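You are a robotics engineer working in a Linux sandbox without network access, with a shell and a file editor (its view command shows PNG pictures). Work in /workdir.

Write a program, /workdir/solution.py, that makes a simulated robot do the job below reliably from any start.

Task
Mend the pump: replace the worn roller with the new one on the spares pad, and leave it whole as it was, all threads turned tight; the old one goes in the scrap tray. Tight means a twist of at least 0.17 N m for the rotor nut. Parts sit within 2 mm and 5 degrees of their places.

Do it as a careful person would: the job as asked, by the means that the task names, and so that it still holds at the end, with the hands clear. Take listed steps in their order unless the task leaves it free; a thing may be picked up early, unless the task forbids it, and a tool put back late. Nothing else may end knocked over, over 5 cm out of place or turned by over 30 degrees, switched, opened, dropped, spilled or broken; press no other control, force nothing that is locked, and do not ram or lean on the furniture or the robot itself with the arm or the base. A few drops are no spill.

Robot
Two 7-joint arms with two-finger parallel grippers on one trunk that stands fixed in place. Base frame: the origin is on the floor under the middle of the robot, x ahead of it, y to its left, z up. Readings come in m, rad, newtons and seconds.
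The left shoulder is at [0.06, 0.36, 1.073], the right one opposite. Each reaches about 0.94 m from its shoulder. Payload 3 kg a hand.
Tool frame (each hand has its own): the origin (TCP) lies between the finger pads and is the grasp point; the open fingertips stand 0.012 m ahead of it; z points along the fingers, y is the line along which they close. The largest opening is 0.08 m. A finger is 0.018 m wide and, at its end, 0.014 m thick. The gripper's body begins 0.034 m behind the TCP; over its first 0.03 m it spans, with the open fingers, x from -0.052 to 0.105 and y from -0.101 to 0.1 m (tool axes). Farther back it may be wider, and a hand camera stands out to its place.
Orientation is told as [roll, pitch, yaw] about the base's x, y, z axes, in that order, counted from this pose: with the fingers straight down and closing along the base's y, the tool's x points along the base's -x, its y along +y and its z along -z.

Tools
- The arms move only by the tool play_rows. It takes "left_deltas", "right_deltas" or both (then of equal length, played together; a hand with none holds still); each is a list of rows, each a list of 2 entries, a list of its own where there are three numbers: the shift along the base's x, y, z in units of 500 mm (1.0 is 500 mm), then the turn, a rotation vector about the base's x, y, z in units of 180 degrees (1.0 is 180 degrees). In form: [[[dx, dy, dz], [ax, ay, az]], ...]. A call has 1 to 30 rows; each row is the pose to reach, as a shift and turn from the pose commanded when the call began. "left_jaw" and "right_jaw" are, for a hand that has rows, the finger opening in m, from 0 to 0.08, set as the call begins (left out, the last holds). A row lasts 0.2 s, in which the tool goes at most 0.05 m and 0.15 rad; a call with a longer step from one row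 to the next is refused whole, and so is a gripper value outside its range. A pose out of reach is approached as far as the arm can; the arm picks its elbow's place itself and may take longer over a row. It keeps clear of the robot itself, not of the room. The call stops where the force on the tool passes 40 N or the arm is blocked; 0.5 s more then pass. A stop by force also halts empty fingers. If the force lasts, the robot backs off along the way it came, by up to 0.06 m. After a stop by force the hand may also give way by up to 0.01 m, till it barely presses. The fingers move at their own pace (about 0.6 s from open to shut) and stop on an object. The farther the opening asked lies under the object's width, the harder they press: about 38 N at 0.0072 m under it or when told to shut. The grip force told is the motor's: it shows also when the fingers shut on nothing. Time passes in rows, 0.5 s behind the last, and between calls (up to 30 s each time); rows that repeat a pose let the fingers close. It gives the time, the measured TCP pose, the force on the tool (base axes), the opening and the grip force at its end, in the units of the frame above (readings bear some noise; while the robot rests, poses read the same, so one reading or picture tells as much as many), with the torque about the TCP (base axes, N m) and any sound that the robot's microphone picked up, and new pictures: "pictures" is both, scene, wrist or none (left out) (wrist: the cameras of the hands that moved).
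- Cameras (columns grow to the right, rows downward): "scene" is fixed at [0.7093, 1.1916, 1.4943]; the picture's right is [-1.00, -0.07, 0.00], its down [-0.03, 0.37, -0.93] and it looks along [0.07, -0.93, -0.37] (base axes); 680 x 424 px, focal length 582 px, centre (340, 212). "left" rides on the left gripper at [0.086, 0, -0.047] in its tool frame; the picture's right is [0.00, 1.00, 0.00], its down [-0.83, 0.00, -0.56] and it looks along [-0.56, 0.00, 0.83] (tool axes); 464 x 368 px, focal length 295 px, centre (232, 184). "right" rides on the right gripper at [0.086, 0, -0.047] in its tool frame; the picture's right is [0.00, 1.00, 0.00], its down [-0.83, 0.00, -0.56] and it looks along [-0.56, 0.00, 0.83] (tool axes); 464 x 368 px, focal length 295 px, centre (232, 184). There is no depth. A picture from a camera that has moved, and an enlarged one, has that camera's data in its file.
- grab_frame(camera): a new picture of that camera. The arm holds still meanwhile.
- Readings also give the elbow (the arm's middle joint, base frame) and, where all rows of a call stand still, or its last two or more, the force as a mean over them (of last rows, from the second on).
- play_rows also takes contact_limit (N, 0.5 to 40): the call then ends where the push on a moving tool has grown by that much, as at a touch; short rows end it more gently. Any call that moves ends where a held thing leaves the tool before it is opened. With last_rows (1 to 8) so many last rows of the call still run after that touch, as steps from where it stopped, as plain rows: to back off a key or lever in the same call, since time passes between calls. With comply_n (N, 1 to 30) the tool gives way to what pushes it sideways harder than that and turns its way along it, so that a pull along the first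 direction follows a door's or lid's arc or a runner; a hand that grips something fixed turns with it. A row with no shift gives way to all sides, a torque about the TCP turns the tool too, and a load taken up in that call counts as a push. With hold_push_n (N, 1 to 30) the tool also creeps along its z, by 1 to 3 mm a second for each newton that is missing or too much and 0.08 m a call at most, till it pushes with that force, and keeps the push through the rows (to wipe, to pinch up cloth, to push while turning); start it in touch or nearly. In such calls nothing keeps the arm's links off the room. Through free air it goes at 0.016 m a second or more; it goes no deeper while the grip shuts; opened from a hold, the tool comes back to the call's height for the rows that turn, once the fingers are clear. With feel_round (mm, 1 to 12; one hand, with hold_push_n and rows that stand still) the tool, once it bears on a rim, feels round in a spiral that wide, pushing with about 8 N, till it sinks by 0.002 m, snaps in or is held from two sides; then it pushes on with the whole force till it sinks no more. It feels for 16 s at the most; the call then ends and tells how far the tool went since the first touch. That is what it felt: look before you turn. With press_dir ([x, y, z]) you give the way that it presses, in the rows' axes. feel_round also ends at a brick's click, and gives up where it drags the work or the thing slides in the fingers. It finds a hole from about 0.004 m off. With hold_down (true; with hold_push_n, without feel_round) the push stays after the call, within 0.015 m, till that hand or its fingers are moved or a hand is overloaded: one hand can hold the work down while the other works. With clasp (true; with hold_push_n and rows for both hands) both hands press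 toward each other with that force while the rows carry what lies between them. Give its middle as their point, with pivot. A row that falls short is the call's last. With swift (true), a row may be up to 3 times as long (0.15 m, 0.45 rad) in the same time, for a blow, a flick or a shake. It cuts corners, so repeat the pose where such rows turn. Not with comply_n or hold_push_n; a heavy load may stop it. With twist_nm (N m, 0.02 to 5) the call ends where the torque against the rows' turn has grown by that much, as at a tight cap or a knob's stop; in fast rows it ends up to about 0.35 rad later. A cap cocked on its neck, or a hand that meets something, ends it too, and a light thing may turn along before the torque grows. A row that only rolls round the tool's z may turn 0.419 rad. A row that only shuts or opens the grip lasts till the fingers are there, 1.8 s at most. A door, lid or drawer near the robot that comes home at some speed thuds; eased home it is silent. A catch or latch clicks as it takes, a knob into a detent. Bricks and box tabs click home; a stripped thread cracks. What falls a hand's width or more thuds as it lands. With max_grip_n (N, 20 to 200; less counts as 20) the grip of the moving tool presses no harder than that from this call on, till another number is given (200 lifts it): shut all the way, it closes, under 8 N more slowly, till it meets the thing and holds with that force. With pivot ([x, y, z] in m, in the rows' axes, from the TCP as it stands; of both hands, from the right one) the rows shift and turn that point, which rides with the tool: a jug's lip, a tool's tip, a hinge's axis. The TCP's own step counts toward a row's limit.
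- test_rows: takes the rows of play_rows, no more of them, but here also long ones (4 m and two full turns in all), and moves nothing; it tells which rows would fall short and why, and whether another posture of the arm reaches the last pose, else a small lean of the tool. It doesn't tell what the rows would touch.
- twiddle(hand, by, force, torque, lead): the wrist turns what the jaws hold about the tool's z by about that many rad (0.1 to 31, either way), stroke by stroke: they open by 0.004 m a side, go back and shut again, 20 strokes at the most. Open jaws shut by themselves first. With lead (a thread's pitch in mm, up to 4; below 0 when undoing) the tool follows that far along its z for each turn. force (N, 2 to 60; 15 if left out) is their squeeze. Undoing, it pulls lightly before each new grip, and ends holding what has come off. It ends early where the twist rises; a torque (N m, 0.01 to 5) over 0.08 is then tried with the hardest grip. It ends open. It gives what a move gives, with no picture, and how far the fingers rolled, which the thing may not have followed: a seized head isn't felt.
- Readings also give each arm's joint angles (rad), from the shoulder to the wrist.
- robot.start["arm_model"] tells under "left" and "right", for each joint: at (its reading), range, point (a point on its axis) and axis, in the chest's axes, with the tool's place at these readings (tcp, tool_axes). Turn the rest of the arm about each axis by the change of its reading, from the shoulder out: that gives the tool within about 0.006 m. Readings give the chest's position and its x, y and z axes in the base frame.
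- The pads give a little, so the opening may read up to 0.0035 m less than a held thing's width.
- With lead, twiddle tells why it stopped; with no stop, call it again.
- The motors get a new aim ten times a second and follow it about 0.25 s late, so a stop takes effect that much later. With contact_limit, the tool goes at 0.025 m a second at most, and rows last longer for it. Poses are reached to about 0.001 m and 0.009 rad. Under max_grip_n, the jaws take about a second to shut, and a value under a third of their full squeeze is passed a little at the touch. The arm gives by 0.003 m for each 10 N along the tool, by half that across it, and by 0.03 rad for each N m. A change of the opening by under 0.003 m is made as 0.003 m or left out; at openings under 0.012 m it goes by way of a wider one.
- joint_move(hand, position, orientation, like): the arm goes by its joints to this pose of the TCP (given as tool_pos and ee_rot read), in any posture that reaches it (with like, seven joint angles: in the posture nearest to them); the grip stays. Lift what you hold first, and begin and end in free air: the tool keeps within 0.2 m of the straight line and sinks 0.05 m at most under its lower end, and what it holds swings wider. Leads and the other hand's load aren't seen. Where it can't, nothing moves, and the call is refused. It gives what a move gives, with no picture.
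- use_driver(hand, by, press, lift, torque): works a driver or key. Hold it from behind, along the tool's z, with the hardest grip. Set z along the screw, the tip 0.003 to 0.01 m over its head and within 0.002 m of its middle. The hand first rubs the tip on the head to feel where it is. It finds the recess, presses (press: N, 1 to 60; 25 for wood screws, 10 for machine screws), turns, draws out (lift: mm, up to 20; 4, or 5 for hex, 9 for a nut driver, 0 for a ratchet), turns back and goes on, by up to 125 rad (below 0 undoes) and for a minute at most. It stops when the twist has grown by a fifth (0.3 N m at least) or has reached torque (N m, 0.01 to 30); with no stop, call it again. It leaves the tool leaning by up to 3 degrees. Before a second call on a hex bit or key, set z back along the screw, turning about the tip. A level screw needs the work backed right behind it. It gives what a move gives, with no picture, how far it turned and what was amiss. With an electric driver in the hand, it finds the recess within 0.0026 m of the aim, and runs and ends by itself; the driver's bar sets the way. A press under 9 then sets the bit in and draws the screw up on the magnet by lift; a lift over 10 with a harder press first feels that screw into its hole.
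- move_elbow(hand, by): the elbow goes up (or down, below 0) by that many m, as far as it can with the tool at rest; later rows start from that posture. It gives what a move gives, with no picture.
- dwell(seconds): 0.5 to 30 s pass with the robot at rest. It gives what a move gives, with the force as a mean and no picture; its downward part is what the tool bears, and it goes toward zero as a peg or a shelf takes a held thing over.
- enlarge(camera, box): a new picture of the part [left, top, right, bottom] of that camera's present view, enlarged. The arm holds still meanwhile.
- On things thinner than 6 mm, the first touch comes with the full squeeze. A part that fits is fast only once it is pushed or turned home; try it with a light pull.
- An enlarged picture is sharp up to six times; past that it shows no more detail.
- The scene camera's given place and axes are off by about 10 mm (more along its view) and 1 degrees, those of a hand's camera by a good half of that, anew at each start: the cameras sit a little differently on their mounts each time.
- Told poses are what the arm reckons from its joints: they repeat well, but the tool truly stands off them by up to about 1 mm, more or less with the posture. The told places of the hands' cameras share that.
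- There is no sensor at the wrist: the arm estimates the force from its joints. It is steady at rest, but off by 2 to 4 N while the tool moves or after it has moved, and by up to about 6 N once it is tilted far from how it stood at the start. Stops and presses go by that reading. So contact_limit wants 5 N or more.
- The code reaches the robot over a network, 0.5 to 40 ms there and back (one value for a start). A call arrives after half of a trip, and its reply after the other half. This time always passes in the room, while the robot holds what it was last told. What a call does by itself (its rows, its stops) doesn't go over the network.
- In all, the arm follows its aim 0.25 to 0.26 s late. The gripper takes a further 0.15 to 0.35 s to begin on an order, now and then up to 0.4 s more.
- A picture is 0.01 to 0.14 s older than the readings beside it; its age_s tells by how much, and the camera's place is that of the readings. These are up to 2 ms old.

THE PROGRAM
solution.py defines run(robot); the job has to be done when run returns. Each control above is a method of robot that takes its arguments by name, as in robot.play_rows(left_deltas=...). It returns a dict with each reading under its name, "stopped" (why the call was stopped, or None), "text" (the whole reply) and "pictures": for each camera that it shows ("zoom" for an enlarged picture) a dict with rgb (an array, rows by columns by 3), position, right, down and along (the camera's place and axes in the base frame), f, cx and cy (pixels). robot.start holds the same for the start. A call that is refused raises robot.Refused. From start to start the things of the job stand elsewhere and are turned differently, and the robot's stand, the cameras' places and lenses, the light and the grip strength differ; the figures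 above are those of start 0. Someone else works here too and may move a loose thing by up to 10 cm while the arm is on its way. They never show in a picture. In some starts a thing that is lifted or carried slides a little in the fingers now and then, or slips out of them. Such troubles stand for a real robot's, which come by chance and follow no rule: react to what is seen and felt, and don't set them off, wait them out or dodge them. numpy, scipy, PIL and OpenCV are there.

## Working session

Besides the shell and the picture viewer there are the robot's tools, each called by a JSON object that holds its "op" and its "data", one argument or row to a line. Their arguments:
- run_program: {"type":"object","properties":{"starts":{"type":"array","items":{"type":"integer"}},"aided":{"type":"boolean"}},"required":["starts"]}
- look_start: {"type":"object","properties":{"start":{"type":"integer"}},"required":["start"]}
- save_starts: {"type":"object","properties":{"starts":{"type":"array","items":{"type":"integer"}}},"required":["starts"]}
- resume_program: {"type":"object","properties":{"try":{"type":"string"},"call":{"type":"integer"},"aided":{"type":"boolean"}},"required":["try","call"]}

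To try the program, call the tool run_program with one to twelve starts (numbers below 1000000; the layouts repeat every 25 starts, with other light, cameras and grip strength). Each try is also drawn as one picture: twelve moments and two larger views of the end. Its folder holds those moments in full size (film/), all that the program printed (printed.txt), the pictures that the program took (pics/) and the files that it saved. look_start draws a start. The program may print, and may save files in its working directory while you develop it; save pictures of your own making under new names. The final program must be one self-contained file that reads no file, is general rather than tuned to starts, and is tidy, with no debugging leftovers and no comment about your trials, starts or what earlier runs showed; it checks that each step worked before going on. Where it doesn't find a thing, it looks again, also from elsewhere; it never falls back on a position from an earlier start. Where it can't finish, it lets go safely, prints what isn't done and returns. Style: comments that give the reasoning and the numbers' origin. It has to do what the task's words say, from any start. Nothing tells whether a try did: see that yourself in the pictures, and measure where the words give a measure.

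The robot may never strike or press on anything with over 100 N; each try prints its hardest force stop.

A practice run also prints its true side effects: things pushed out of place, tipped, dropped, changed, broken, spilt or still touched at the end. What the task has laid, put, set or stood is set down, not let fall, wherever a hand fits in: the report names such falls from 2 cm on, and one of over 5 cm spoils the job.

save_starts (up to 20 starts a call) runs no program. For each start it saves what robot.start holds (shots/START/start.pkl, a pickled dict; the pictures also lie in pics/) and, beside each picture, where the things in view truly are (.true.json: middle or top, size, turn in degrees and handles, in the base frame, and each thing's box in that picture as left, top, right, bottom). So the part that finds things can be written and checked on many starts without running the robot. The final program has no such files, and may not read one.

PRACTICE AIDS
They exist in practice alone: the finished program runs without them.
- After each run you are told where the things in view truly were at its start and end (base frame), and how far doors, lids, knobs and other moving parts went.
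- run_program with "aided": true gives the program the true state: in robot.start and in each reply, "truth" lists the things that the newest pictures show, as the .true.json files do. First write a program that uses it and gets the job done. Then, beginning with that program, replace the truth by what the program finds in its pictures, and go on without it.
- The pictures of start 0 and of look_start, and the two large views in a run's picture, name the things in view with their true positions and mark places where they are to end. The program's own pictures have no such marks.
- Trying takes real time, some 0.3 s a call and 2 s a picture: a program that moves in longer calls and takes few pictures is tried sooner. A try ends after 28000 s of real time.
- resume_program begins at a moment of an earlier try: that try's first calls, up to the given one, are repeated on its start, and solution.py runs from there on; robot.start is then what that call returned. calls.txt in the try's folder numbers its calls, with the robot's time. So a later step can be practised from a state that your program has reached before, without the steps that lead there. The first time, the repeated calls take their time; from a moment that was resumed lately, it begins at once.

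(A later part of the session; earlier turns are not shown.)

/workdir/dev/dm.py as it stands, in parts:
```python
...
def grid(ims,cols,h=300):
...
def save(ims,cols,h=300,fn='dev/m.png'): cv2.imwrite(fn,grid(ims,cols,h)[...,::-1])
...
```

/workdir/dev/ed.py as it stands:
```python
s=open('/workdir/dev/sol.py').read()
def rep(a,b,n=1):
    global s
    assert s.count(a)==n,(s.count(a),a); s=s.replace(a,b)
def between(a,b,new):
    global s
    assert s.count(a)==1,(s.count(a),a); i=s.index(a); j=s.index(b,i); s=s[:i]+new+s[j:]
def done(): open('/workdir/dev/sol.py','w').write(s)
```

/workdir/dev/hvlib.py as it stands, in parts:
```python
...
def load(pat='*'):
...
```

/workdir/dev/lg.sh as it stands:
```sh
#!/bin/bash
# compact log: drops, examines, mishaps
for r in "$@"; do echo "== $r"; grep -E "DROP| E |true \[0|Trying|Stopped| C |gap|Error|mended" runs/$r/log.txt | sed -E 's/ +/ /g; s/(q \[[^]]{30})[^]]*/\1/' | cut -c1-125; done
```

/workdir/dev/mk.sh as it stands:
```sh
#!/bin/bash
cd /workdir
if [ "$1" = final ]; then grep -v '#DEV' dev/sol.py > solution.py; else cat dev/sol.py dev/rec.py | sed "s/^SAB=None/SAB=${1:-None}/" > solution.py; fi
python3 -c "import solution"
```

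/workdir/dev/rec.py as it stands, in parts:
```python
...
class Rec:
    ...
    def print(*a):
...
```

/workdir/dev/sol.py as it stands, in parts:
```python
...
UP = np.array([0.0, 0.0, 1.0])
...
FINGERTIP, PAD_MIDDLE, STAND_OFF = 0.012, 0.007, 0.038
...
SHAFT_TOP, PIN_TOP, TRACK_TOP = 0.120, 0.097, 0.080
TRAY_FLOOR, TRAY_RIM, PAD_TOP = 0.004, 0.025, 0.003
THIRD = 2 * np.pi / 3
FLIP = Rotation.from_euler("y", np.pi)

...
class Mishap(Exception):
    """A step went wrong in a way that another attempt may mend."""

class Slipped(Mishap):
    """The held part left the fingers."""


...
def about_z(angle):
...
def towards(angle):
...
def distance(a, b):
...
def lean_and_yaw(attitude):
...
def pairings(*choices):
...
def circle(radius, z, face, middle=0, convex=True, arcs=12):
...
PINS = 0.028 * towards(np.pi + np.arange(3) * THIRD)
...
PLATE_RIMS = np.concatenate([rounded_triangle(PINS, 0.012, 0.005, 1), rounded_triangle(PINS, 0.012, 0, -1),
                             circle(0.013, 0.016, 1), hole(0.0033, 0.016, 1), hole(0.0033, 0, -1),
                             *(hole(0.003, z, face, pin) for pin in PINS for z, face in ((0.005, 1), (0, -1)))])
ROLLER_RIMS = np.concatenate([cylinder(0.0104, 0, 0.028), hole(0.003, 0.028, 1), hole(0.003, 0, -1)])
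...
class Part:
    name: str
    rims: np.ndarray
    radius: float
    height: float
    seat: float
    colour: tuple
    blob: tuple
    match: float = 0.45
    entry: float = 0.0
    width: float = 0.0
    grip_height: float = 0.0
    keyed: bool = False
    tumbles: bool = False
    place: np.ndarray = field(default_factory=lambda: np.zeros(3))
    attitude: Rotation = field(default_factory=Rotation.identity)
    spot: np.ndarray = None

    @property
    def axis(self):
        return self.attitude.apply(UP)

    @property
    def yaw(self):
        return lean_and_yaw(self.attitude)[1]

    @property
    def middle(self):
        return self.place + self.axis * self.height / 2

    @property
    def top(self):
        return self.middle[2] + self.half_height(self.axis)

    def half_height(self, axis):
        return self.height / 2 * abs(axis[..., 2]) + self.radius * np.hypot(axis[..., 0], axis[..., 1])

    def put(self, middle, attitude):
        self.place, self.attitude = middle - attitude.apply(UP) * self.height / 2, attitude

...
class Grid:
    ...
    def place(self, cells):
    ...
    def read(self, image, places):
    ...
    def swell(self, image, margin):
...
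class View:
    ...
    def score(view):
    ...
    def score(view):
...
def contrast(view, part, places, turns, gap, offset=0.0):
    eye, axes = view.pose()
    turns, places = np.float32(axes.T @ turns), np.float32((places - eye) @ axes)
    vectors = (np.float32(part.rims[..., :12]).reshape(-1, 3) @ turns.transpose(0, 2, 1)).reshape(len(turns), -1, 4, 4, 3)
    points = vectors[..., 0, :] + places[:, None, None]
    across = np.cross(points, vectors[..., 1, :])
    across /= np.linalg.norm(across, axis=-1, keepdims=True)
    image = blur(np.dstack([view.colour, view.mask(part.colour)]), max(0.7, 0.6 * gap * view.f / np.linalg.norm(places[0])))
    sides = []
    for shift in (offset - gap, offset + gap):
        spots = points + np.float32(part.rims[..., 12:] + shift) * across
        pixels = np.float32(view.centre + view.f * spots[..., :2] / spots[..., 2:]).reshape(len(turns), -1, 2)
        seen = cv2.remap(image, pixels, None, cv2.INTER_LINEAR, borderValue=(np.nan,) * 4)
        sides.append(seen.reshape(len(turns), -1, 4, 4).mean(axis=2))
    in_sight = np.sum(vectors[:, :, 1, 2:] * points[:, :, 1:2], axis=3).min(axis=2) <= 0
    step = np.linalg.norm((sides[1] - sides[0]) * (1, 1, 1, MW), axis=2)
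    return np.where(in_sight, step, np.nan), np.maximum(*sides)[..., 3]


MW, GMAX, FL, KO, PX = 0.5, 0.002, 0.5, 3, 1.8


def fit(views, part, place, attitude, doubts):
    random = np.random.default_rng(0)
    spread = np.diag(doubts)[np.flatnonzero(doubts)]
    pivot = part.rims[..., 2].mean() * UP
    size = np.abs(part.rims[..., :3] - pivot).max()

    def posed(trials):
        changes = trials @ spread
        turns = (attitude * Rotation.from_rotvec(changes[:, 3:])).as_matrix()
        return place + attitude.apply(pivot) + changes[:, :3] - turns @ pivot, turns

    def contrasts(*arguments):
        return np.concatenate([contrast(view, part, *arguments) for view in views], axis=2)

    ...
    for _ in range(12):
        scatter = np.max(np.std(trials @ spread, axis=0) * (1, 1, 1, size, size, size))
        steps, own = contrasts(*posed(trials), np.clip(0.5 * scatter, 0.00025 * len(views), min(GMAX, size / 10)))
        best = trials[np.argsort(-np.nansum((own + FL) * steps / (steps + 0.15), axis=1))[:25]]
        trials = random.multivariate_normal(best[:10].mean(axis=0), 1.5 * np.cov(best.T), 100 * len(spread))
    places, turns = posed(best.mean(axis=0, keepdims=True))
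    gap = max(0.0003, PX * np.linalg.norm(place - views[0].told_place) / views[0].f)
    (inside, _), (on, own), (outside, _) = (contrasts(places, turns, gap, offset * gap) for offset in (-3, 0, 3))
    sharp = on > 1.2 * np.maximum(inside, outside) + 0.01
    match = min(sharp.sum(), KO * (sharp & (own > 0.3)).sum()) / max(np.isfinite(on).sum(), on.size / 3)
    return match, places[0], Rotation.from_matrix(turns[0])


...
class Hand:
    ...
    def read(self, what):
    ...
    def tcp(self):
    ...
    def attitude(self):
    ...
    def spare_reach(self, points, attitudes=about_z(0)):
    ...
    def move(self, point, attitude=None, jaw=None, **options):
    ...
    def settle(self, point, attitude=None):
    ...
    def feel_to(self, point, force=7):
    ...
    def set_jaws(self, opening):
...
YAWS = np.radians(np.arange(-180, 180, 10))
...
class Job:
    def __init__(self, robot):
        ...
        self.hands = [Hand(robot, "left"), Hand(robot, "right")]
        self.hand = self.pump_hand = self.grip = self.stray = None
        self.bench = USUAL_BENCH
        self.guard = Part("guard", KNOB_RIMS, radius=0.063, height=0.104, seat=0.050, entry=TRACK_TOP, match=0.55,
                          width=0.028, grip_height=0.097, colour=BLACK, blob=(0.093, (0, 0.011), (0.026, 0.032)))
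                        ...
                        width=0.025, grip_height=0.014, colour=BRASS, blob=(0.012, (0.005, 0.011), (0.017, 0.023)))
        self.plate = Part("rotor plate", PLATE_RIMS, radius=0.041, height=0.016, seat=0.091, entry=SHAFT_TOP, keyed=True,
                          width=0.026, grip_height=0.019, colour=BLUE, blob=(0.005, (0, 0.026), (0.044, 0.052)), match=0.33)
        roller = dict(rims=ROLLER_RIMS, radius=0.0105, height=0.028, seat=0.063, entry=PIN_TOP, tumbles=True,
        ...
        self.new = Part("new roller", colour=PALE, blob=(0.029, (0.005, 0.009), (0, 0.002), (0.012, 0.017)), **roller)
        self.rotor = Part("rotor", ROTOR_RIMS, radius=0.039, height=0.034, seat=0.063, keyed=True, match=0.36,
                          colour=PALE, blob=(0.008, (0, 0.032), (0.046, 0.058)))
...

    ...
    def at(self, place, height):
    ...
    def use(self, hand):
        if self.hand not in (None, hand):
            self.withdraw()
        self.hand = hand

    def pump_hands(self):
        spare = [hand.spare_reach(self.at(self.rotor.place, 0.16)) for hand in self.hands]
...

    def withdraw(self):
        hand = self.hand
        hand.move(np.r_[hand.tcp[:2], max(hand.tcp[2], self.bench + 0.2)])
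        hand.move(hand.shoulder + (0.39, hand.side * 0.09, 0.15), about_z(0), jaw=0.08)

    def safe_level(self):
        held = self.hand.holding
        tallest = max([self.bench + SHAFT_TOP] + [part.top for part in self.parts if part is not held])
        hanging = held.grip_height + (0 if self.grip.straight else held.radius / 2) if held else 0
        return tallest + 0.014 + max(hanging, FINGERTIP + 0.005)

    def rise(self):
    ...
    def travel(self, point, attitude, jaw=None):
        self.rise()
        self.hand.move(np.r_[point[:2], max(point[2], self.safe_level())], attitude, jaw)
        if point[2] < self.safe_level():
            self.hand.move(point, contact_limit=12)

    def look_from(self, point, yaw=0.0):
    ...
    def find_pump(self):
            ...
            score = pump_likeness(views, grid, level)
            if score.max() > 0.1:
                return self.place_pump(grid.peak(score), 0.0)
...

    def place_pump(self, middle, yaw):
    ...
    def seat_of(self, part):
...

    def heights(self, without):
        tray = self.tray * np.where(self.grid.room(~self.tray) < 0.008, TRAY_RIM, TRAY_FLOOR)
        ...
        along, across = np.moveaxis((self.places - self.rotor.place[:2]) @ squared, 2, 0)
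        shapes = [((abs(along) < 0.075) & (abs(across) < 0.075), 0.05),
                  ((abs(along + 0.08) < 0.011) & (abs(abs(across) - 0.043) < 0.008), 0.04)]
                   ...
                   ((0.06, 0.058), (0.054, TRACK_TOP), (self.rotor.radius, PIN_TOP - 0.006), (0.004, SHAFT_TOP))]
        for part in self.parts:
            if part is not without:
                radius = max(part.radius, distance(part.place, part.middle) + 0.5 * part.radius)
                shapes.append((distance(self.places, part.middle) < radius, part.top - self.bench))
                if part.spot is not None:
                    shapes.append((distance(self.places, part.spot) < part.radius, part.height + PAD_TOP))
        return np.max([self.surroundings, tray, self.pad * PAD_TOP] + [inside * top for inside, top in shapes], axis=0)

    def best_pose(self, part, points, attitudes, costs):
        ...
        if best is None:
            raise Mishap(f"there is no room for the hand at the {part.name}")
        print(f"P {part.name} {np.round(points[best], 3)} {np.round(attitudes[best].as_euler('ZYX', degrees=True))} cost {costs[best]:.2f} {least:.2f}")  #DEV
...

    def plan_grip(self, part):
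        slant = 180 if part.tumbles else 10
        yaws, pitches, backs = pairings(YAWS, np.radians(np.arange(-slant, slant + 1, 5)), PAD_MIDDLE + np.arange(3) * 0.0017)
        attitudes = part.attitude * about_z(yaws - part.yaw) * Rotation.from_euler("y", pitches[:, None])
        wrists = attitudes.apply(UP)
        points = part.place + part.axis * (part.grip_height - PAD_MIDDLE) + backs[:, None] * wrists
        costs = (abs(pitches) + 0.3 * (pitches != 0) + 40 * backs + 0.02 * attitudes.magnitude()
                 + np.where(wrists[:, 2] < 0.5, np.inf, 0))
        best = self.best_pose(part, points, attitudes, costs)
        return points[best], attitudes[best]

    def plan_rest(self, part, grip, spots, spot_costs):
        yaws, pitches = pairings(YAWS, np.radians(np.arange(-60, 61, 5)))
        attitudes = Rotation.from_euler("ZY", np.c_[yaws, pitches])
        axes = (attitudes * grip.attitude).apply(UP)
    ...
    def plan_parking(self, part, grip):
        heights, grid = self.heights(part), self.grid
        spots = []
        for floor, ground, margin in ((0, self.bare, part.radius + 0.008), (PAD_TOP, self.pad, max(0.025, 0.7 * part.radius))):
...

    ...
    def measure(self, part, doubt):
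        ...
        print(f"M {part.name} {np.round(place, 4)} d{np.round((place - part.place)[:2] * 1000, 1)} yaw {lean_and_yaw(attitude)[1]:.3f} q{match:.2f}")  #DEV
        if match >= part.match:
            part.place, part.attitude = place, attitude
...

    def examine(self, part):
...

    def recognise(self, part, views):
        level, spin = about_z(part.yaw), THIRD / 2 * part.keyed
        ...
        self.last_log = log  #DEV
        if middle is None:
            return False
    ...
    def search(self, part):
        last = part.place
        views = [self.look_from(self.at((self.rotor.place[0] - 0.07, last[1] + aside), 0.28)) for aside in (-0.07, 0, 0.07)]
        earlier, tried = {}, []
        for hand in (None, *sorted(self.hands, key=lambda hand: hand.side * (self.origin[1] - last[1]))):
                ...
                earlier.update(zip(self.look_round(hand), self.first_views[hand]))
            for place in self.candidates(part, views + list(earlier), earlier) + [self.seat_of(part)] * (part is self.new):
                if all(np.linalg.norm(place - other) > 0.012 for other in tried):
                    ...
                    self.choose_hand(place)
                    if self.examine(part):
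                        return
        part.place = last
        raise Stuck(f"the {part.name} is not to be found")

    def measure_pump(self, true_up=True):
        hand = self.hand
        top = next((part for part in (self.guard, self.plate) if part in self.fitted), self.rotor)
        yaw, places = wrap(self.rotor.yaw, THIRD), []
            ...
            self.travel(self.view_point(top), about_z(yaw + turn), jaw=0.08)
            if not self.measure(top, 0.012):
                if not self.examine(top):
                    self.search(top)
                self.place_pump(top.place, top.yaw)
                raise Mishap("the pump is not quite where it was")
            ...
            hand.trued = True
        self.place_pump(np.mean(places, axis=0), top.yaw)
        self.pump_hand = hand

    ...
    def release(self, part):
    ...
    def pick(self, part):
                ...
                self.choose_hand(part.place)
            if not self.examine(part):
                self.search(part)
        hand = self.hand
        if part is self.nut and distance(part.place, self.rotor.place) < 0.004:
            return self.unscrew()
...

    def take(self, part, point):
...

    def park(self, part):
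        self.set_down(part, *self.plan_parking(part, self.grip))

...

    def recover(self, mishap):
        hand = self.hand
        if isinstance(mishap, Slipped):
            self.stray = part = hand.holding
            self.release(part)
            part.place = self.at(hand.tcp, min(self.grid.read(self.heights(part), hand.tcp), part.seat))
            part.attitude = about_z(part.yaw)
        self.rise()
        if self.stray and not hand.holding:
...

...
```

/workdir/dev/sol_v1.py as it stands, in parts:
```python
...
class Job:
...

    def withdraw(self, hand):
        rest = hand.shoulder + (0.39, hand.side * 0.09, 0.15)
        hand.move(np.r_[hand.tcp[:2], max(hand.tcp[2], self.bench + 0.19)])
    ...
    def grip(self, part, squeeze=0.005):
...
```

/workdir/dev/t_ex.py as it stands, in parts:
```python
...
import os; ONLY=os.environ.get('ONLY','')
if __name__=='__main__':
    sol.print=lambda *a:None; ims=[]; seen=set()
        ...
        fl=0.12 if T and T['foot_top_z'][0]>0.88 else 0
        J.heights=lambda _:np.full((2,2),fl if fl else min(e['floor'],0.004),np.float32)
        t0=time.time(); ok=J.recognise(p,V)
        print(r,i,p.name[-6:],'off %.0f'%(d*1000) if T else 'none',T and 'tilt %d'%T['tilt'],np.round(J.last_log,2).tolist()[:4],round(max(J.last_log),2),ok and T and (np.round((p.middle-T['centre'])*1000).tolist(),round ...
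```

View /workdir/dev/m.png

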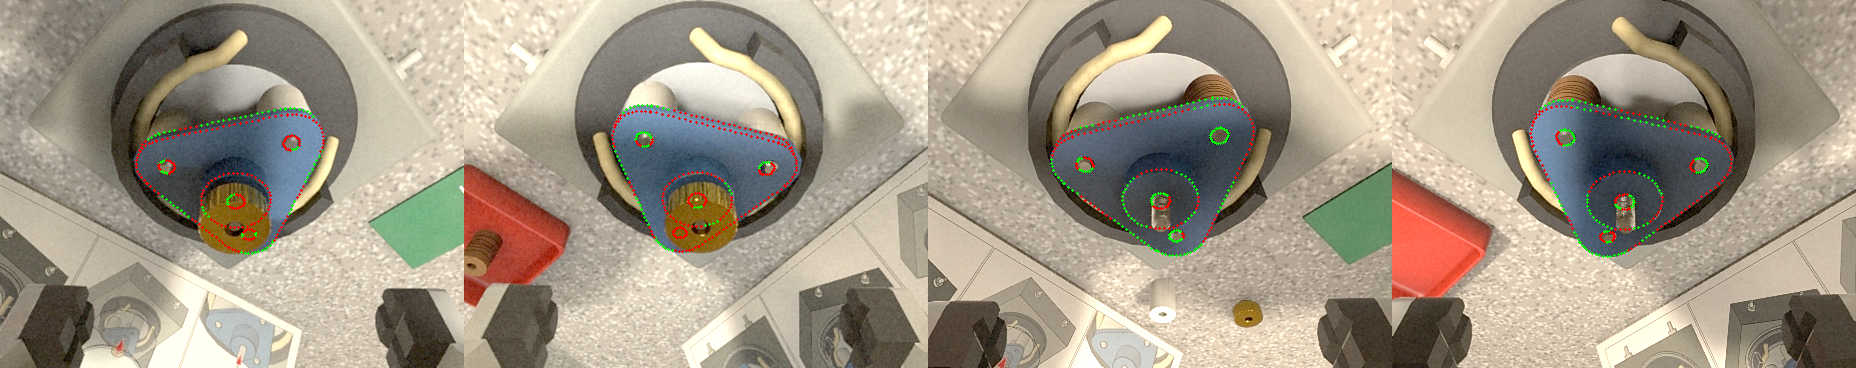

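```bash
cd /workdir; python3 - <<'E'
exec(open('/workdir/dev/ed.py').read())
# inline tuning values
rep("MW, GMAX, FL, KO, PX = 0.5, 0.002, 0.5, 3, 1.8\n\n\n","")
rep("(1, 1, 1, MW)","(1, 1, 1, 0.5)"); rep("min(GMAX, size","min(0.002, size"); rep("(own + FL)","(own + 0.5)"); rep("KO * (sharp","3 * (sharp"); rep("PX * np.linalg","1.8 * np.linalg")
rep("circle(0.013, 0.016, 1), hole","circle(0.013, 0.016, 1, convex=False), hole")
# part: width as a property
rep("""    match: float = 0.45
    entry: float = 0.0
    width: float = 0.0
""","""    entry: float = 0.0
    diameter: float = 0.0
""")
rep("""    @property
    def yaw(self):
        return lean_and_yaw(self.attitude)[1]

    @property
    def middle(self):""","""    @property
    def yaw(self):
        return lean_and_yaw(self.attitude)[1]

    @property
    def face_down(self):
        return self.keyed and self.axis[2] < -0.3

    @property
    def width(self):
        return PLATE_SPAN if self.face_down else self.diameter

    @property
    def middle(self):""")
rep("THIRD = 2 * np.pi / 3\n","PLATE_SPAN = 0.066\nMATCH = 0.45\nTHIRD = 2 * np.pi / 3\n")
rep(" entry=TRACK_TOP, match=0.55,"," entry=TRACK_TOP,"); rep(", match=0.33)",")"); rep(" keyed=True, match=0.36,"," keyed=True,")
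for w in ("0.028","0.025","0.026","0.021"): rep("width=%s,"%w,"diameter=%s,"%w)
rep("part.match","MATCH",4)
rep("self.hand = self.pump_hand = self.grip = self.stray = None","self.hand = self.pump_hand = self.grip = self.stray = self.lost = None")
rep("""        tallest = max([self.bench + SHAFT_TOP] + [part.top for part in self.parts if part is not held])
""","""        tallest = max([self.bench + SHAFT_TOP + (self.lost.height if self.lost else 0)]
                      + [part.top for part in self.parts if part is not held])
""")
rep("if score.max() > 0.1:","if score.max() > 0.07:")
between("        shapes = [((abs(along) < 0.075)","        for part in self.parts:\n            if part is not without","""        radii = np.hypot(along, across)
        shapes = [((abs(along) < 0.075) & (abs(across) < 0.075), self.guard.seat), (radii < 0.06, self.rotor.seat),
                  ((abs(along + 0.08) < 0.011) & (abs(abs(across) - 0.043) < 0.008), 0.04),
                  ((abs(radii - 0.047) < 0.007) & (along > -0.6 * radii), TRACK_TOP), (radii < 0.004, SHAFT_TOP)]
        shapes += [(np.hypot(along - x, across - y) < self.new.radius, PIN_TOP) for x, y, _ in PINS]
""")
between("        slant = 180 if part.tumbles else 10","        best = self.best_pose(part, points, attitudes, costs)\n        return points","""        slant = 180 if part.tumbles else 10
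        yaws, pitches, backs = pairings(YAWS - part.yaw, np.radians(np.arange(-slant, slant + 1, 5)),
                                        PAD_MIDDLE + np.arange(3) * 0.0017)
        pads = UP * (part.grip_height - PAD_MIDDLE)
        if part.face_down:
            corners, sides, backs = pairings(np.pi + np.arange(3) * THIRD, (1, -1), np.unique(backs))
            yaws, pitches, pads = corners + sides * np.pi / 2, np.full_like(corners, np.pi), 0.007 * towards(corners) + 0.005 * UP
        attitudes = part.attitude * about_z(yaws) * Rotation.from_euler("y", pitches[:, None])
        wrists = attitudes.apply(UP)
        points = part.place + part.attitude.apply(pads) + backs[:, None] * wrists
        costs = (abs(pitches) + 0.3 * (pitches != 0) + 40 * backs + 0.02 * attitudes.magnitude()
                 + np.where(wrists[:, 2] < 0.5, np.inf, 0))
""")
rep("""        last = part.place
        views = [self.look_from(self.at((self.rotor.place[0] - 0.07, last[1] + aside), 0.28)) for aside in (-0.07, 0, 0.07)]
""","""        self.lost, last = part, part.place
        views = [self.look_from(self.at(last - (0.05, 0, 0), 0.3), yaw) for yaw in (-1, 0, 1)]
""")
rep("""earlier) + [self.seat_of(part)] * (part is self.new):""","""earlier) + [self.seat_of(part)] * (part.rims is ROLLER_RIMS):""")
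rep("""                    if self.examine(part):
                        return
""","""                    if self.examine(part):
                        self.lost = None
                        return
""")
rep("for part in (self.guard, self.plate) if part in self.fitted), self.rotor)","for part in (self.guard, self.nut, self.plate) if part in self.fitted), self.rotor)")
rep("if not self.measure(top, 0.012):","if not self.measure(top, 0.014):")
rep("self.place_pump(top.place, top.yaw)","self.place_pump(top.place, (top if top.keyed else self.rotor).yaw)")
rep("self.place_pump(np.mean(places, axis=0), top.yaw)","self.place_pump(np.mean(places, axis=0), (top if top.keyed else self.rotor).yaw)")
rep("""            if not self.examine(part):
                self.search(part)
        hand = self.hand
""","""            if part is self.lost or not self.examine(part):
                self.search(part)
        hand = self.hand
""")
rep("""            self.stray = part = hand.holding
            self.release(part)
            part.place = self.at(hand.tcp, min(self.grid.read(self.heights(part), hand.tcp), part.seat))
            part.attitude = about_z(part.yaw)
""","""            self.stray = self.lost = part = hand.holding
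            self.release(part)
            part.place, part.attitude = self.at(hand.tcp, 0), about_z(0 if part.face_down else part.yaw)
""")
rep("""    def park(self, part):
""","""    def hand_over(self, part):
        giver, taker = sorted(self.hands, key=lambda hand: hand is not self.hand)
        meeting, facing = self.at((self.rotor.place[0] - 0.15, 0), 0.32), Rotation.from_euler("x", -giver.side * np.pi / 2)
        giver.move(np.r_[giver.tcp[:2], meeting[2]])
        giver.settle(meeting, facing)
        part.put(meeting + facing.apply(self.grip.middle), facing * self.grip.attitude)
        point = part.place + part.axis * part.grip_height
        try:
            taker.move(point + part.axis * 0.07, facing.inv() * about_z(giver.side * np.pi / 2), jaw=part.width + 0.012)
            taker.settle(point + part.axis * 0.025)
            taker.feel_to(point, force=10)
            self.hand, giver.holding = taker, None
            self.take(part, point)
            taker.set_jaws(0)
        finally:
            giver.holding = None
            giver.set_jaws(0.08)
            giver.move(meeting - part.axis * 0.06)
            self.withdraw(giver)

    def park(self, part):
        if part.face_down:
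            self.hand_over(part)
""")
rep("            self.withdraw()\n        self.hand = hand","            self.withdraw(self.hand)\n        self.hand = hand")
rep("    def withdraw(self):\n        hand = self.hand\n","    def withdraw(self, hand):\n")
rep("            self.hand = hand\n            self.withdraw()\n","            self.withdraw(hand)\n")
done()
E
export OMP_NUM_THREADS=1; python3 dev/t_q.py | sed 's/np.float64//g'
```

```text
101.19527316093445 363
guard 72 q [0.64 0.7  0.82 0.86 0.96] err mean [ 0.08 -0.13] sd [0.86 0.73] max [2.38 2.08] null [0.12 0.61 0.35]
     [((0.64), 0, '125', 37), ((0.64), 0, '125', 43), ((0.65), 0, '101', 37), ((0.7), 0, '100', 41)]
rotor plate 95 q [0.53 0.58 0.65 0.77 0.99] err mean [-0.14 -0.04] sd [0.77 0.74] max [2.36 2.78] null [0.35 0.28 0.59 0.41 0.6  0.14 0.   0.  ]
     [((0.53), 0, '129', 58), ((0.55), 0, '135', 56), ((0.58), 0, '101', 56), ((0.58), 0, '123', 289)]
rotor nut 38 q [0.48 0.63 0.89 0.96 1.  ] err mean [-0.07 -0.21] sd [0.81 0.64] max [2.63 1.49] null [0.24 0.24 0.68 0.35 0.   0.  ]
     [((0.48), 180, '136', 149), ((0.52), 0, '125', 262), ((0.65), 180, '136', 127), ((0.65), 180, '136', 145)]
rotor 62 q [0.52 0.73 0.83 0.88 0.96] err mean [ 0.01 -0.05] sd [0.72 0.64] max [3.17 2.27] null []
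     [((0.52), 0, '141', 151), ((0.71), 0, '101', 167), ((0.71), 0, '144', 153), ((0.73), 0, '133', 168)]
worn roller 12 q [0.68 0.68 0.74 0.78 0.88] err mean [-0.13 -0.12] sd [0.74 0.55] max [1.63 1.44] null []
     [((0.68), 0, '144', 159), ((0.69), 0, '129', 148), ((0.72), 0, '138', 159), ((0.75), 0, '101', 150)]
new roller 46 q [0.28 0.36 0.7  0.81 0.97] err mean [-0.21  0.3 ] sd [0.81 0.67] max [3.11 1.9 ] null [0.06]
     [((0.28), 14, '135', 176), ((0.31), 14, '135', 208), ((0.34), 14, '135', 184), ((0.41), 14, '135', 192)]
```

```bash
cd /workdir; python3 - <<'E'
exec(open('/workdir/dev/ed.py').read())
between("        part.put(meeting + facing.apply","    def park(self, part):","""        middle, attitude = meeting + facing.apply(self.grip.middle), facing * self.grip.attitude
        axis = attitude.apply(UP)
        point = middle + axis * (part.grip_height - part.height / 2)
        taker.move(point + axis * 0.07, facing.inv() * about_z(giver.side * np.pi / 2), jaw=part.diameter + 0.012)
        taker.settle(point + axis * 0.025)
        taker.feel_to(point, force=10)
        self.hand, giver.holding = taker, None
        part.put(middle, attitude)
        self.take(part, point)
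        try:
            taker.set_jaws(0)
        finally:
            giver.set_jaws(0.08)
            giver.move(meeting - axis * 0.06)
            self.withdraw(giver)

""")
rep("best, log = (MATCH, None, None), []","best, log = (MATCH + 0.05, None, None), []")
done()
E
dev/mk.sh "dict(p=0.06,parts=['guard','nut','plate','roller'],seed=0)"
```

```text
(no output)
```

{"op": "run_program", "data": {
  "starts": [135,125,129,141],
  "aided": true
}}

```text
start 135: the program ran to its end; ended at 365 s after 185 calls; force stops 0; side effects: none; picture: runs/022_start135/film.png
truly, at the start (base frame, m): roller middle [0.717, 0.044, 0.947], turned -90.0 degrees; roller middle [0.717, -0.004, 0.947], turned -90.0 degrees; roller middle [0.606, 0.219, 0.886], turned -72.0 degrees; rotor plate middle [0.696, 0.02, 0.969], turned -90.0 degrees; rotor nut middle [0.703, 0.02, 0.984], turned -90.0 degrees; pump guard middle [0.703, 0.02, 0.972], turned -90.0 degrees; worn roller middle [0.675, 0.02, 0.947], turned -90.0 degrees; scrap top [0.668, -0.18, 0.874], turned -90.0 degrees; spares pad middle [0.649, 0.196, 0.871], turned -97.0 degrees; scrap tray middle [0.668, -0.18, 0.882], turned -90.0 degrees
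truly, at the end (base frame, m): roller middle [0.717, 0.044, 0.947], turned -90.0 degrees; roller middle [0.717, -0.004, 0.947], turned -90.0 degrees; roller middle [0.606, 0.219, 0.886], turned -72.0 degrees; rotor plate middle [0.671, 0.182, 0.881], turned -148.0 degrees; rotor nut middle [0.775, 0.314, 0.877], turned 36.0 degrees; pump guard middle [0.766, 0.172, 0.922], turned -91.0 degrees; worn roller middle [0.675, 0.02, 0.947], turned -90.0 degrees; scrap top [0.668, -0.18, 0.874], turned -90.0 degrees
truly, parts that move: left lab cupboard door turns from 0 (shut) to 108 (open) degrees: 0 at the start, 0 to 0 on the way, 0 at the end
Stopped: there is no room for the hand at the rotor plate. Not done: take the rotor plate off; put the worn ro

start 125: the program ran to its end; ended at 434 s after 208 calls; force stops 0; side effects: none; picture: runs/022_start125/film.png
truly, at the start (base frame, m): roller middle [0.817, 0.144, 0.947], turned -90.0 degrees; roller middle [0.817, 0.096, 0.947], turned -90.0 degrees; roller middle [0.851, 0.29, 0.884], turned 70.0 degrees; rotor plate middle [0.796, 0.12, 0.969], turned -90.0 degrees; rotor nut middle [0.803, 0.12, 0.984], turned -90.0 degrees; pump guard middle [0.803, 0.12, 0.972], turned -90.0 degrees; worn roller middle [0.775, 0.12, 0.947], turned -90.0 degrees; scrap top [0.768, -0.08, 0.874], turned -90.0 degrees; scrap tray middle [0.768, -0.08, 0.882], turned -90.0 degrees; spares pad middle [0.758, 0.3, 0.871], turned -90.0 degrees; peristaltic pump middle [0.795, 0.12, 0.93], turned -90.0 degrees
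truly, at the end (base frame, m): roller middle [0.816, 0.145, 0.947], turned -89.0 degrees; roller middle [0.817, 0.096, 0.947], turned -89.0 degrees; roller middle [0.851, 0.29, 0.884], turned 70.0 degrees; rotor plate middle [0.764, 0.219, 0.878], turned -59.0 degrees; rotor nut middle [0.801, 0.243, 0.877], turned 22.0 degrees; pump guard middle [0.81, 0.478, 0.922], turned -82.0 degrees; worn roller middle [0.775, 0.119, 0.947], turned -89.0 degrees; scrap top [0.768, -0.08, 0.874], turned -90.0 degrees
truly, parts that move: left lab cupboard door turns from 0 (shut) to 108 (open) degrees: 0 at the start, 0 to 0 on the way, 0 at the end
Stopped: there is no room for the hand at the rotor plate. Not done: take the rotor plate off; put the worn ro

start 129: the program ran to its end; ended at 144 s after 87 calls; force stops 0; side effects: none; picture: runs/022_start129/film.png
truly, at the start (base frame, m): roller middle [0.767, -0.006, 0.947], turned -90.0 degrees; roller middle [0.767, -0.054, 0.947], turned -90.0 degrees; roller middle [0.747, -0.146, 0.884], turned 105.0 degrees; rotor plate middle [0.746, -0.03, 0.969], turned -90.0 degrees; rotor nut middle [0.753, -0.03, 0.984], turned -90.0 degrees; pump guard middle [0.753, -0.03, 0.972], turned -90.0 degrees; worn roller middle [0.725, -0.03, 0.947], turned -90.0 degrees; scrap top [0.718, -0.23, 0.874], turned -90.0 degrees; spares pad middle [0.708, 0.15, 0.871], turned -90.0 degrees; scrap tray middle [0.718, -0.23, 0.882], turned -90.0 degrees; peristaltic pump middle [0.745, -0.03, 0.93], turned -90.0 degrees
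truly, at the end (base frame, m): roller middle [0.767, -0.006, 0.947], turned -90.0 degrees; roller middle [0.767, -0.054, 0.947], turned -90.0 degrees; roller middle [0.747, -0.146, 0.884], turned 105.0 degrees; rotor plate middle [0.746, -0.03, 0.969], turned -90.0 degrees; rotor nut middle [0.753, -0.03, 0.984], turned -90.0 degrees; pump guard middle [0.922, -0.349, 0.922], turned -88.0 degrees; worn roller middle [0.725, -0.03, 0.947], turned -90.0 degrees; scrap top [0.718, -0.23, 0.874], turned -90.0 degrees
Stopped: there is no room for the hand at the guard. Not done: take the guard off; undo the rotor nut; take th

start 141: the program ran to its end; ended at 313 s after 195 calls; force stops 0; side effects: none; picture: runs/022_start141/film.png
truly, at the start (base frame, m): roller middle [0.717, 0.044, 0.947], turned -90.0 degrees; roller middle [0.717, -0.004, 0.947], turned -90.0 degrees; roller middle [0.825, 0.15, 0.884], turned 96.0 degrees; rotor plate middle [0.696, 0.02, 0.969], turned -90.0 degrees; rotor nut middle [0.703, 0.02, 0.984], turned -90.0 degrees; pump guard middle [0.703, 0.02, 0.972], turned -90.0 degrees; worn roller middle [0.675, 0.02, 0.947], turned -90.0 degrees; scrap top [0.668, -0.18, 0.874], turned -90.0 degrees; spares pad middle [0.658, 0.2, 0.871], turned -90.0 degrees; scrap tray middle [0.668, -0.18, 0.882], turned -90.0 degrees; peristaltic pump middle [0.695, 0.02, 0.93], turned -90.0 degrees
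truly, at the end (base frame, m): roller middle [0.717, -0.004, 0.947], turned -90.0 degrees; roller middle [0.825, 0.15, 0.884], turned 96.0 degrees; rotor plate middle [0.696, 0.02, 0.97], turned -90.0 degrees; rotor nut middle [0.783, 0.121, 0.877], turned 102.0 degrees; pump guard middle [0.671, 0.323, 0.922], turned -89.0 degrees; worn roller middle [0.675, 0.02, 0.947], turned -90.0 degrees; scrap top [0.668, -0.18, 0.874], turned -90.0 degrees
Stopped: there is no room for the hand at the rotor nut. Not done: undo the rotor nut; take the rotor plate of
```

```bash
cd /workdir; sed -i 's/| cut -c1-125; done/| awk '"'"'{k=$3 $4 $5 $6} \/Trying\/{n++; if(n>3\&\&k==l)exit; l=k} {print}'"'"' | cut -c1-125; done/' dev/lg.sh; dev/lg.sh 022_start135 022_start125 022_start129 022_start141
```

```text
== 022_start135
 34 46.2 C new roller [0.604 0.22 0.871] 0.68
 34 46.2 C new roller [0.672 0.011 0.981] 0.21
 38 61.0 true [0.17 0.42 0. ]
 43 68.3 DROP guard [-0.001 0. 0.084]
 44 70.5 Trying again: the guard slipped out of the fingers.
 52 79.0 C guard [0.7 0.02 0.934] 0.86
 52 79.0 C guard [0.567 0.109 0.871] 0.55
 52 79.0 C guard [0.726 0.023 0.886] 0.53
 52 79.0 C guard [0.543 0.022 0.871] 0.47
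 56 83.8 E guard [0.8 0.78] (array([0.7032, 0.0198, 0.9728]), array([0., 0., 1.]))
 56 83.8 true [0.703, 0.02, 0.972] tilt 0 yaw -91.0 ok
144 235.1 DROP rotor plate [-0.013 0.119 0.134]
145 237.5 Trying again: the rotor plate slipped out of the fingers.
153 245.2 C rotor plate [0.668 0.188 0.886] 0.86
153 245.2 C rotor plate [0.692 0.196 0.871] 0.47
153 245.2 C rotor plate [0.664 0.162 0.921] 0.42
153 245.2 C rotor plate [0.644 0.196 0.901] 0.38
157 250.2 E rotor plate [0.78 0.79 0.95] (array([0.6676, 0.1879, 0.8819]), array([ 0., -0., -1.]))
157 250.2 true [0.671, 0.182, 0.881] tilt 180 yaw -148.0 ok
157 250.2 Trying again: there is no room for the hand at the rotor plate.
161 266.0 E rotor plate [0.38 0.75 0.31 0.41] (array([0.6673, 0.1879, 0.8934]), array([-0.01, 0. , 1. ]))
161 266.0 true [0.671, 0.182, 0.881] tilt 180 yaw -148.0 ok
== 022_start125
 34 49.7 C new roller [0.85 0.29 0.871] 0.45
 34 49.7 C new roller [1. 0.287 0.901] 0.29
 34 49.7 C new roller [1.018 0.305 0.886] 0.28
 34 49.7 C new roller [0.976 0.263 0.921] 0.28
 47 76.9 DROP guard [0.002 0.076 0.135]
 48 79.1 Trying again: the guard slipped out of the fingers.
 56 87.9 C guard [0.809 0.186 0.921] 0.48
 56 87.9 C guard [0.673 0.047 0.934] 0.39
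 56 87.9 C guard [ 0.668 -0.01 0.886] 0.39
 56 87.9 C guard [0.668 0.395 0.886] 0.39
 60 93.1 E guard [0.33 0.6 ] (array([0.8063, 0.1777, 0.9867]), array([0.01, 0.32, 0.95]))
 60 93.1 true [0.806, 0.172, 0.988] tilt 25 yaw -81.0 ok
129 222.3 Trying again: the rotor nut slipped out of the fingers.
137 233.1 C rotor nut [0.806 0.121 0.981] 0.73
137 233.1 C rotor nut [0.834 0.121 0.934] 0.31
137 233.1 C rotor nut [0.846 0.091 0.886] 0.22
137 233.1 C rotor nut [0.868 0.122 0.886] 0.21
141 238.4 E rotor nut [0.94] (array([0.8032, 0.1203, 0.9918]), array([0., 0., 1.]))
141 238.4 true [0.803, 0.12, 0.99] tilt 0 yaw -160.0 ok
167 286.1 DROP rotor plate [-0.021 0.073 0.134]
168 288.1 Trying again: the rotor plate slipped out of the fingers.
176 296.2 C rotor plate [0.77 0.226 0.871] 0.82
176 296.2 C rotor plate [0.746 0.218 0.921] 0.58
176 296.2 C rotor plate [0.764 0.2 0.901] 0.36
176 296.2 C rotor plate [0.752 0.244 0.886] 0.34
180 301.2 E rotor plate [0.73 0.73 0.52 0.35] (array([0.7709, 0.2233, 0.8789]), array([0., 0., 1.]))
180 301.2 true [0.764, 0.219, 0.878] tilt 0 yaw -59.0 ok
180 301.2 Trying again: there is no room for the hand at the rotor plate.
184 320.5 E rotor plate [0.77 0.71 0.61 0.4 ] (array([0.7703, 0.2238, 0.8789]), array([0., 0., 1.]))
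184 320.5 true [0.764, 0.219, 0.878] tilt 0 yaw -59.0 ok
== 022_start129
 34 48.8 C new roller [ 0.746 -0.148 0.87 ] 0.53
 34 48.8 C new roller [ 0.734 -0.094 0.98 ] 0.23
 34 48.8 C new roller [ 0.726 -0.045 0.98 ] 0.22
 47 74.8 DROP guard [ 0.072 -0.323 0.136]
 48 79.5 Trying again: the guard slipped out of the fingers.
 56 87.7 C guard [ 0.926 -0.351 0.87 ] 0.80
 56 87.7 C guard [ 0.635 -0.367 0.87 ] 0.57
 56 87.7 C guard [ 0.744 -0.471 0.965] 0.52
 56 87.7 C guard [ 0.756 -0.495 0.933] 0.51
 60 93.4 E guard [0.85] (array([ 0.9236, -0.3502, 0.9217]), array([0., 0., 1.]))
 60 93.4 true [0.922, -0.349, 0.922] tilt 0 yaw -88.0 ok
 60 93.4 Trying again: there is no room for the hand at the guard.
 64 100.4 E guard [0.57 0.73] (array([ 0.9244, -0.3507, 0.9217]), array([0., 0., 1.]))
 64 100.4 true [0.922, -0.349, 0.922] tilt 0 yaw -88.0 ok
 64 100.4 Trying again: there is no room for the hand at the guard.
 68 108.4 E guard [0.8] (array([ 0.9233, -0.3494, 0.9217]), array([0., 0., 1.]))
 68 108.4 true [0.922, -0.349, 0.922] tilt 0 yaw -88.0 ok
== 022_start141
 34 49.3 C new roller [0.823 0.151 0.87 ] 0.33
 34 49.3 C new roller [ 0.685 -0.044 0.98 ] 0.21
 34 49.3 C new roller [ 0.885 -0.112 0.9 ] 0.21
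 47 75.7 DROP guard [-0.027 0.264 0.136]
 48 79.8 Trying again: the guard slipped out of the fingers.
 56 88.0 C guard [0.685 0.269 0.87 ] 0.50
 56 88.0 C guard [0.69 0.098 0.87 ] 0.48
 56 88.0 C guard [0.667 0.121 0.9 ] 0.47
 56 88.0 C guard [0.676 0.415 0.9 ] 0.45
 60 92.8 E guard [0.76 0.63] (array([0.6877, 0.2661, 0.9225]), array([0., 0., 1.]))
 60 92.8 true [0.686, 0.266, 0.924] tilt 2 yaw -90.0 ok
 69 106.4 Trying again: the guard slipped out of the fingers.
 77 115.5 C guard [0.686 0.268 0.87 ] 0.66
 77 115.5 C guard [0.685 0.098 0.87 ] 0.59
 77 115.5 C guard [0.686 0.415 0.886] 0.51
 77 115.5 C guard [0.556 0.289 0.886] 0.50
 81 120.5 E guard [0.73 0.6 ] (array([0.6866, 0.2652, 0.9225]), array([0., 0., 1.]))
 81 120.5 true [0.686, 0.264, 0.924] tilt 2 yaw -90.0 ok
156 248.1 Trying again: the rotor nut slipped out of the fingers.
164 262.3 C rotor nut [0.782 0.121 0.87 ] 0.45
168 267.5 E rotor nut [0.83] (array([0.7841, 0.1207, 0.8756]), array([0., 0., 1.]))
168 267.5 true [0.783, 0.121, 0.877] tilt 0 yaw 102.0 ok
168 267.5 Trying again: there is no room for the hand at the rotor nut.
172 274.2 E rotor nut [0.86] (array([0.7834, 0.1208, 0.876 ]), array([0., 0., 1.]))
172 274.2 true [0.783, 0.121, 0.877] tilt 0 yaw 102.0 ok
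```

```bash
cd /workdir; cat > dev/replay.py <<'E'
"""replay a recorded run into the current sol.py up to call n; returns the job"""
import sys,pickle,numpy as np; sys.path.insert(0,'/workdir/dev')
import sol
class End(BaseException): pass
def replay(run,n=None,quiet=True):
    D=pickle.load(open(f'/workdir/runs/{run}/data.pkl','rb')); L=D['log'][:n]
    class R:
        start=D['start']; i=0
        class Refused(Exception): pass
        def __getattr__(s,name):
            def f(**k):
                if s.i>=len(L): raise End()
                l=L[s.i]; s.i+=1; assert l['call']==name,(s.i,l['call'],name); return l['rep']
            return f
    r=R()
    if quiet: sol.print=lambda *a:None
    try: sol.run(r)
    except End: pass
    J=r.job; J.robot=None
    for h in J.hands: h.robot=None
    sol.print=print
    return J
if __name__=='__main__':
    for a in sys.argv[1:]:
        run,n=a.split(':'); J=replay(run,int(n)); J.first_views=None; pickle.dump(J,open(f'/tmp/J_{run}.pk','wb'))
E
export OMP_NUM_THREADS=1; (python3 dev/replay.py 022_start135:157 022_start129:60 & python3 dev/replay.py 022_start125:180 022_start141:168; wait)
cat > dev/t_room.py <<'E'
import sys,pickle,numpy as np,cv2; sys.path.insert(0,'dev'); import sol,dm
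ims=[]
for run in sys.argv[1:]:
    J=pickle.load(open(f'/tmp/J_{run}.pk','rb')); p=J.stray; H=J.heights(p); g=J.grid
    im=cv2.applyColorMap(np.uint8(np.clip(H/0.15,0,1)*255),cv2.COLORMAP_JET)[...,::-1].copy()
    c=np.rint((p.middle[:2]-g.corner)/g.cell).astype(int); cv2.circle(im,(int(c[1]),int(c[0])),int(p.radius/g.cell),(255,255,255),1)
    im=np.pad(im,((160,160),(160,160),(0,0)))[c[0]:c[0]+320,c[1]:c[1]+320]; ims.append(im[::-1,::-1])
    print(run,p.name,J.hand.name,'spare',[round(float(h.spare_reach(p.place+sol.UP*p.grip_height)),3) for h in J.hands])
dm.save(ims,4,320)
E
python3 dev/t_room.py 022_start135 022_start125 022_start129 022_start141
```

```text
022_start135 rotor plate left spare [-0.012, 0.174]
022_start125 rotor plate left spare [-0.113, 0.083]
022_start129 guard right spare [-0.316, -0.063]
022_start141 rotor nut left spare [-0.062, 0.044]
```

View /workdir/dev/m.png

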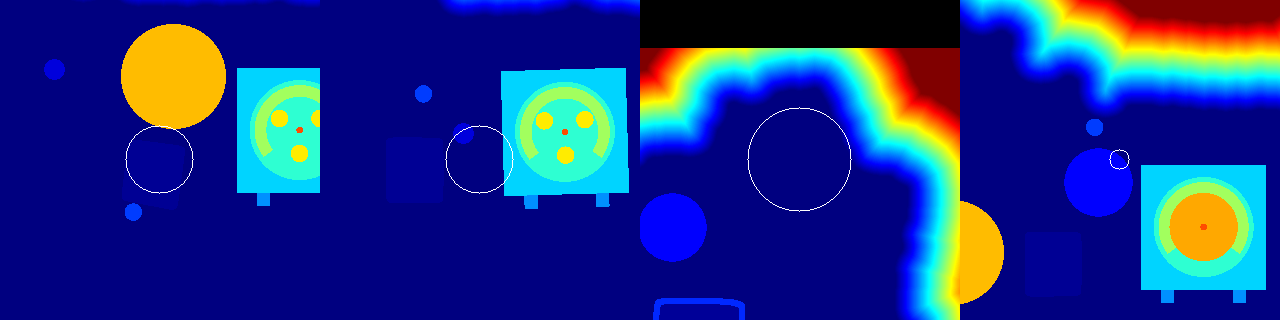

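```bash
cd /workdir; python3 - <<'E'
exec(open('/workdir/dev/ed.py').read())
rep('''class Slipped(Mishap):''','''class Crowded(Mishap):
    """There is no room for the hand at a part."""

    def __init__(self, part):
        super().__init__(f"there is no room for the hand at the {part.name}")
        self.part = part


class Slipped(Mishap):''')
rep('''raise Mishap(f"there is no room for the hand at the {part.name}")''','raise Crowded(part)')
rep('FLIP = Rotation.from_euler("y", np.pi)','FLIP = Rotation.from_euler("x", np.pi)')
rep("    def heights(self, without):","    def heights(self, without, planned=False):")
rep("                if part.spot is not None:\n","                if planned and part.spot is not None:\n")
rep("heights, grid = self.heights(part), self.grid\n","heights, grid = self.heights(part, planned=True), self.grid\n")
between("        slant = 180 if part.tumbles else 10","        attitudes = part.attitude * about_z(yaws) *","""        slant = 180 if part.tumbles else 35
        headings = np.pi / 6 + np.arange(6) * np.pi / 3 if part.face_down else YAWS - part.yaw
        yaws, slants, backs = pairings(headings, np.radians(np.arange(-slant, slant + 1, 5)), PAD_MIDDLE + np.arange(3) * 0.0017)
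        if part.face_down:
            pads = 0.007 * towards(np.pi + THIRD * np.rint((yaws - np.pi / 2) / (np.pi / 3)) * 2) + 0.005 * UP
        else:
            pads = np.outer(part.grip_height - PAD_MIDDLE + 0.005 * part.keyed * abs(np.sin(slants)), UP)
        pitches = slants + np.pi * part.face_down
""")
rep("costs = (abs(pitches) + 0.3 * (pitches != 0)","costs = (abs(slants) + 0.3 * (slants != 0)")
between("    def recognise(self, part, views):","        if middle is None:","""    def likely_poses(self, part, views):
        level, spin, pivot = about_z(part.yaw), THIRD / 2 * part.keyed, part.rims[..., 2].mean() * UP
        guesses = [(level, 0), (level, 0.55)]
        if part.tumbles:
            guesses += [(Rotation.from_euler("ZY", (heading, np.pi / 2)), 0.4) for heading in np.arange(4) * np.pi / 4]
        for attitude, tilt in guesses:
            start = part.place + part.attitude.apply(pivot) - attitude.apply(pivot)
            _, place, attitude = fit(views, part, start, attitude, (0.016, 0.016, 0.016, tilt, tilt, spin))
            twins = [(place, attitude), (place + 2 * attitude.apply(pivot), attitude * FLIP)]
            yield [(tilt, *fit(views, part, *pose, (0.004, 0.004, 0.004, tilt / 3, tilt / 3, spin / 4)))
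                   for pose in twins[:2 if part in (self.nut, self.plate) else 1]]

    def recognise(self, part, views):
        heights = self.heights(part)
        support = self.grid.swell(heights, part.radius + 0.004)
        best = MATCH + 0.05, None, None
        log = []  #DEV
        for twins in self.likely_poses(part, views):
            for tilt, match, place, attitude in twins:
                axis = attitude.apply(UP)
                middle = place + axis * part.height / 2
                foot = middle[2] - part.half_height(axis) - self.bench
                log.append(match)  #DEV
                match -= 0.06 * (tilt > 0) + 0.3 * (not -0.007 < foot < self.grid.read(support, middle) + 0.006)
                if match > best[0]:
                    floor = self.grid.read(heights, middle)
                    best = match, middle + UP * (floor - foot) * (not tilt and abs(floor - foot) < 0.004), attitude
            if best[0] > 0.8:
                break
        match, middle, attitude = best
        print(f"E {part.name}", np.round(log, 2), middle is not None and (np.round(middle, 4), np.round(attitude.apply(UP), 2)))  #DEV
        self.last_log = log  #DEV
""")
rep("""        self.rise()
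        if self.stray and not hand.holding:
""","""        self.rise()
        if isinstance(mishap, Crowded) and not hand.holding:
            self.make_room(mishap.part)
        if self.stray and not self.hand.holding:
""")
rep("""    def recover(self, mishap):""","""    def make_room(self, part):
        loose = [other for other in self.parts if other not in (part, self.worn, *self.fitted)]
        if loose:
            neighbour = min(loose, key=lambda other: distance(other.place, part.place) - other.radius - other.height / 2)
            self.pick(neighbour)
            self.park(neighbour)

    def recover(self, mishap):""")
rep("np.clip(0.5 * scatter, 0.00025 * len(views), min(0.002, size / 10))","np.clip(0.5 * scatter, 0.00025 * len(views), min(GMAX, size / 10))")
rep("def fit(views","GMAX = 0.002  #DEV\ndef fit(views")
done()
E
python3 - <<'E'
import sys; sys.path.insert(0,'/workdir/dev'); from sol import *
yaws=np.pi/6+np.arange(6)*np.pi/3
d=towards(np.pi+THIRD*np.rint((yaws-np.pi/2)/(np.pi/3))*2)
print(np.round(np.degrees(yaws)),np.round(np.sum(d*towards(yaws+np.pi/2),axis=1),2),np.round(d@PINS.T/0.028,2).max(axis=1))
E
cat > dev/t_room2.py <<'E'
import sys,pickle,numpy as np; sys.path.insert(0,'dev'); import sol
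for run in sys.argv[1:]:
    J=pickle.load(open(f'/tmp/J_{run}.pk','rb'))
    try: J.plan_grip(J.stray)
    except sol.Mishap as e: print(run,e)
E
python3 dev/t_room2.py 022_start135 022_start125 022_start129 022_start141
export OMP_NUM_THREADS=1 ONLY=plate; sed -i "s/J.heights=lambda _:/J.heights=lambda _,planned=0:/; s/np.round(J.last_log,2).tolist()\[:4\],round(max(J.last_log),2),/' '.join('%d'%(100*x) for x in J.last_log),/" dev/t_ex.py; (timeout 560 python3 dev/t_ex.py '021_*125,021_*135,022_*135,022_*125' > /tmp/a.txt &  timeout 560 python3 dev/t_ex.py '021_*125,021_*135,022_*135,022_*125' GMAX=0.004 > /tmp/b.txt; wait); paste /tmp/a.txt <(cut -d' ' -f9- /tmp/b.txt) | sed 's/np.float64//g; s/\.0,/,/g; s/^02//'
```

```text
[ 30.  90. 150. 210. 270. 330.] [-1.  1. -1.  1. -1.  1.] [1. 1. 1. 1. 1. 1.]
P rotor plate [0.668 0.195 0.893] [-28. -20.   0.] cost 1.01 1.41
P rotor plate [0.771 0.226 0.891] [-100.  -20.    0.] cost 0.96 1.16
P guard [ 0.921 -0.35   0.966] [  0. -20.   0.] cost 0.94 0.94
P rotor nut [0.785 0.121 0.886] [-150.   -5.    0.] cost 0.86 1.06
1_125 197  plate off 29 tilt 31 40 38 85 76 ([6, 5, 2.0], 31) 11s	39 44 38 39 False 11s
1_125 201  plate off 43 tilt 31 27 41 37 40 False 11s	27 42 41 33 False 11s
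1_125 205  plate off 46 tilt 31 36 37 31 23 False 11s	36 35 38 45 False 11s
1_125 209  plate off 65 tilt 31 22 22 62 44 ([14, -0, -11.0], 66) 11s	30 32 40 32 False 11s
1_125 226  plate off 11 tilt 31 42 43 89 80 ([6, 5, 3.0], 31) 11s	42 43 89 61 ([6, 5, 3.0], 31) 11s
1_135 148  plate off 21 tilt 180 60 78 54 78 ([-5, 5, 1.0], 180) 11s	62 78 63 76 ([-5, 5, 1.0], 180) 11s
1_135 158  plate off 6 tilt 180 61 76 48 81 ([-5, 5, 1.0], 180) 11s	61 76 64 81 ([-5, 5, 1.0], 180) 11s
1_135 162  plate off 51 tilt 180 66 52 64 77 ([-5, 5, 1.0], 177) 10s	42 43 64 67 ([-6, 6, 5.0], 168) 11s
2_135 157  plate off 13 tilt 180 77 94 ([-3, 6, 1.0], 180) 4s	77 94 ([-3, 6, 1.0], 180) 5s
2_125 180  plate off 7 tilt 0 72 51 73 60 ([7, 4, 1.0], 0) 11s	72 51 43 38 ([7, 4, 1.0], 0) 11s
```

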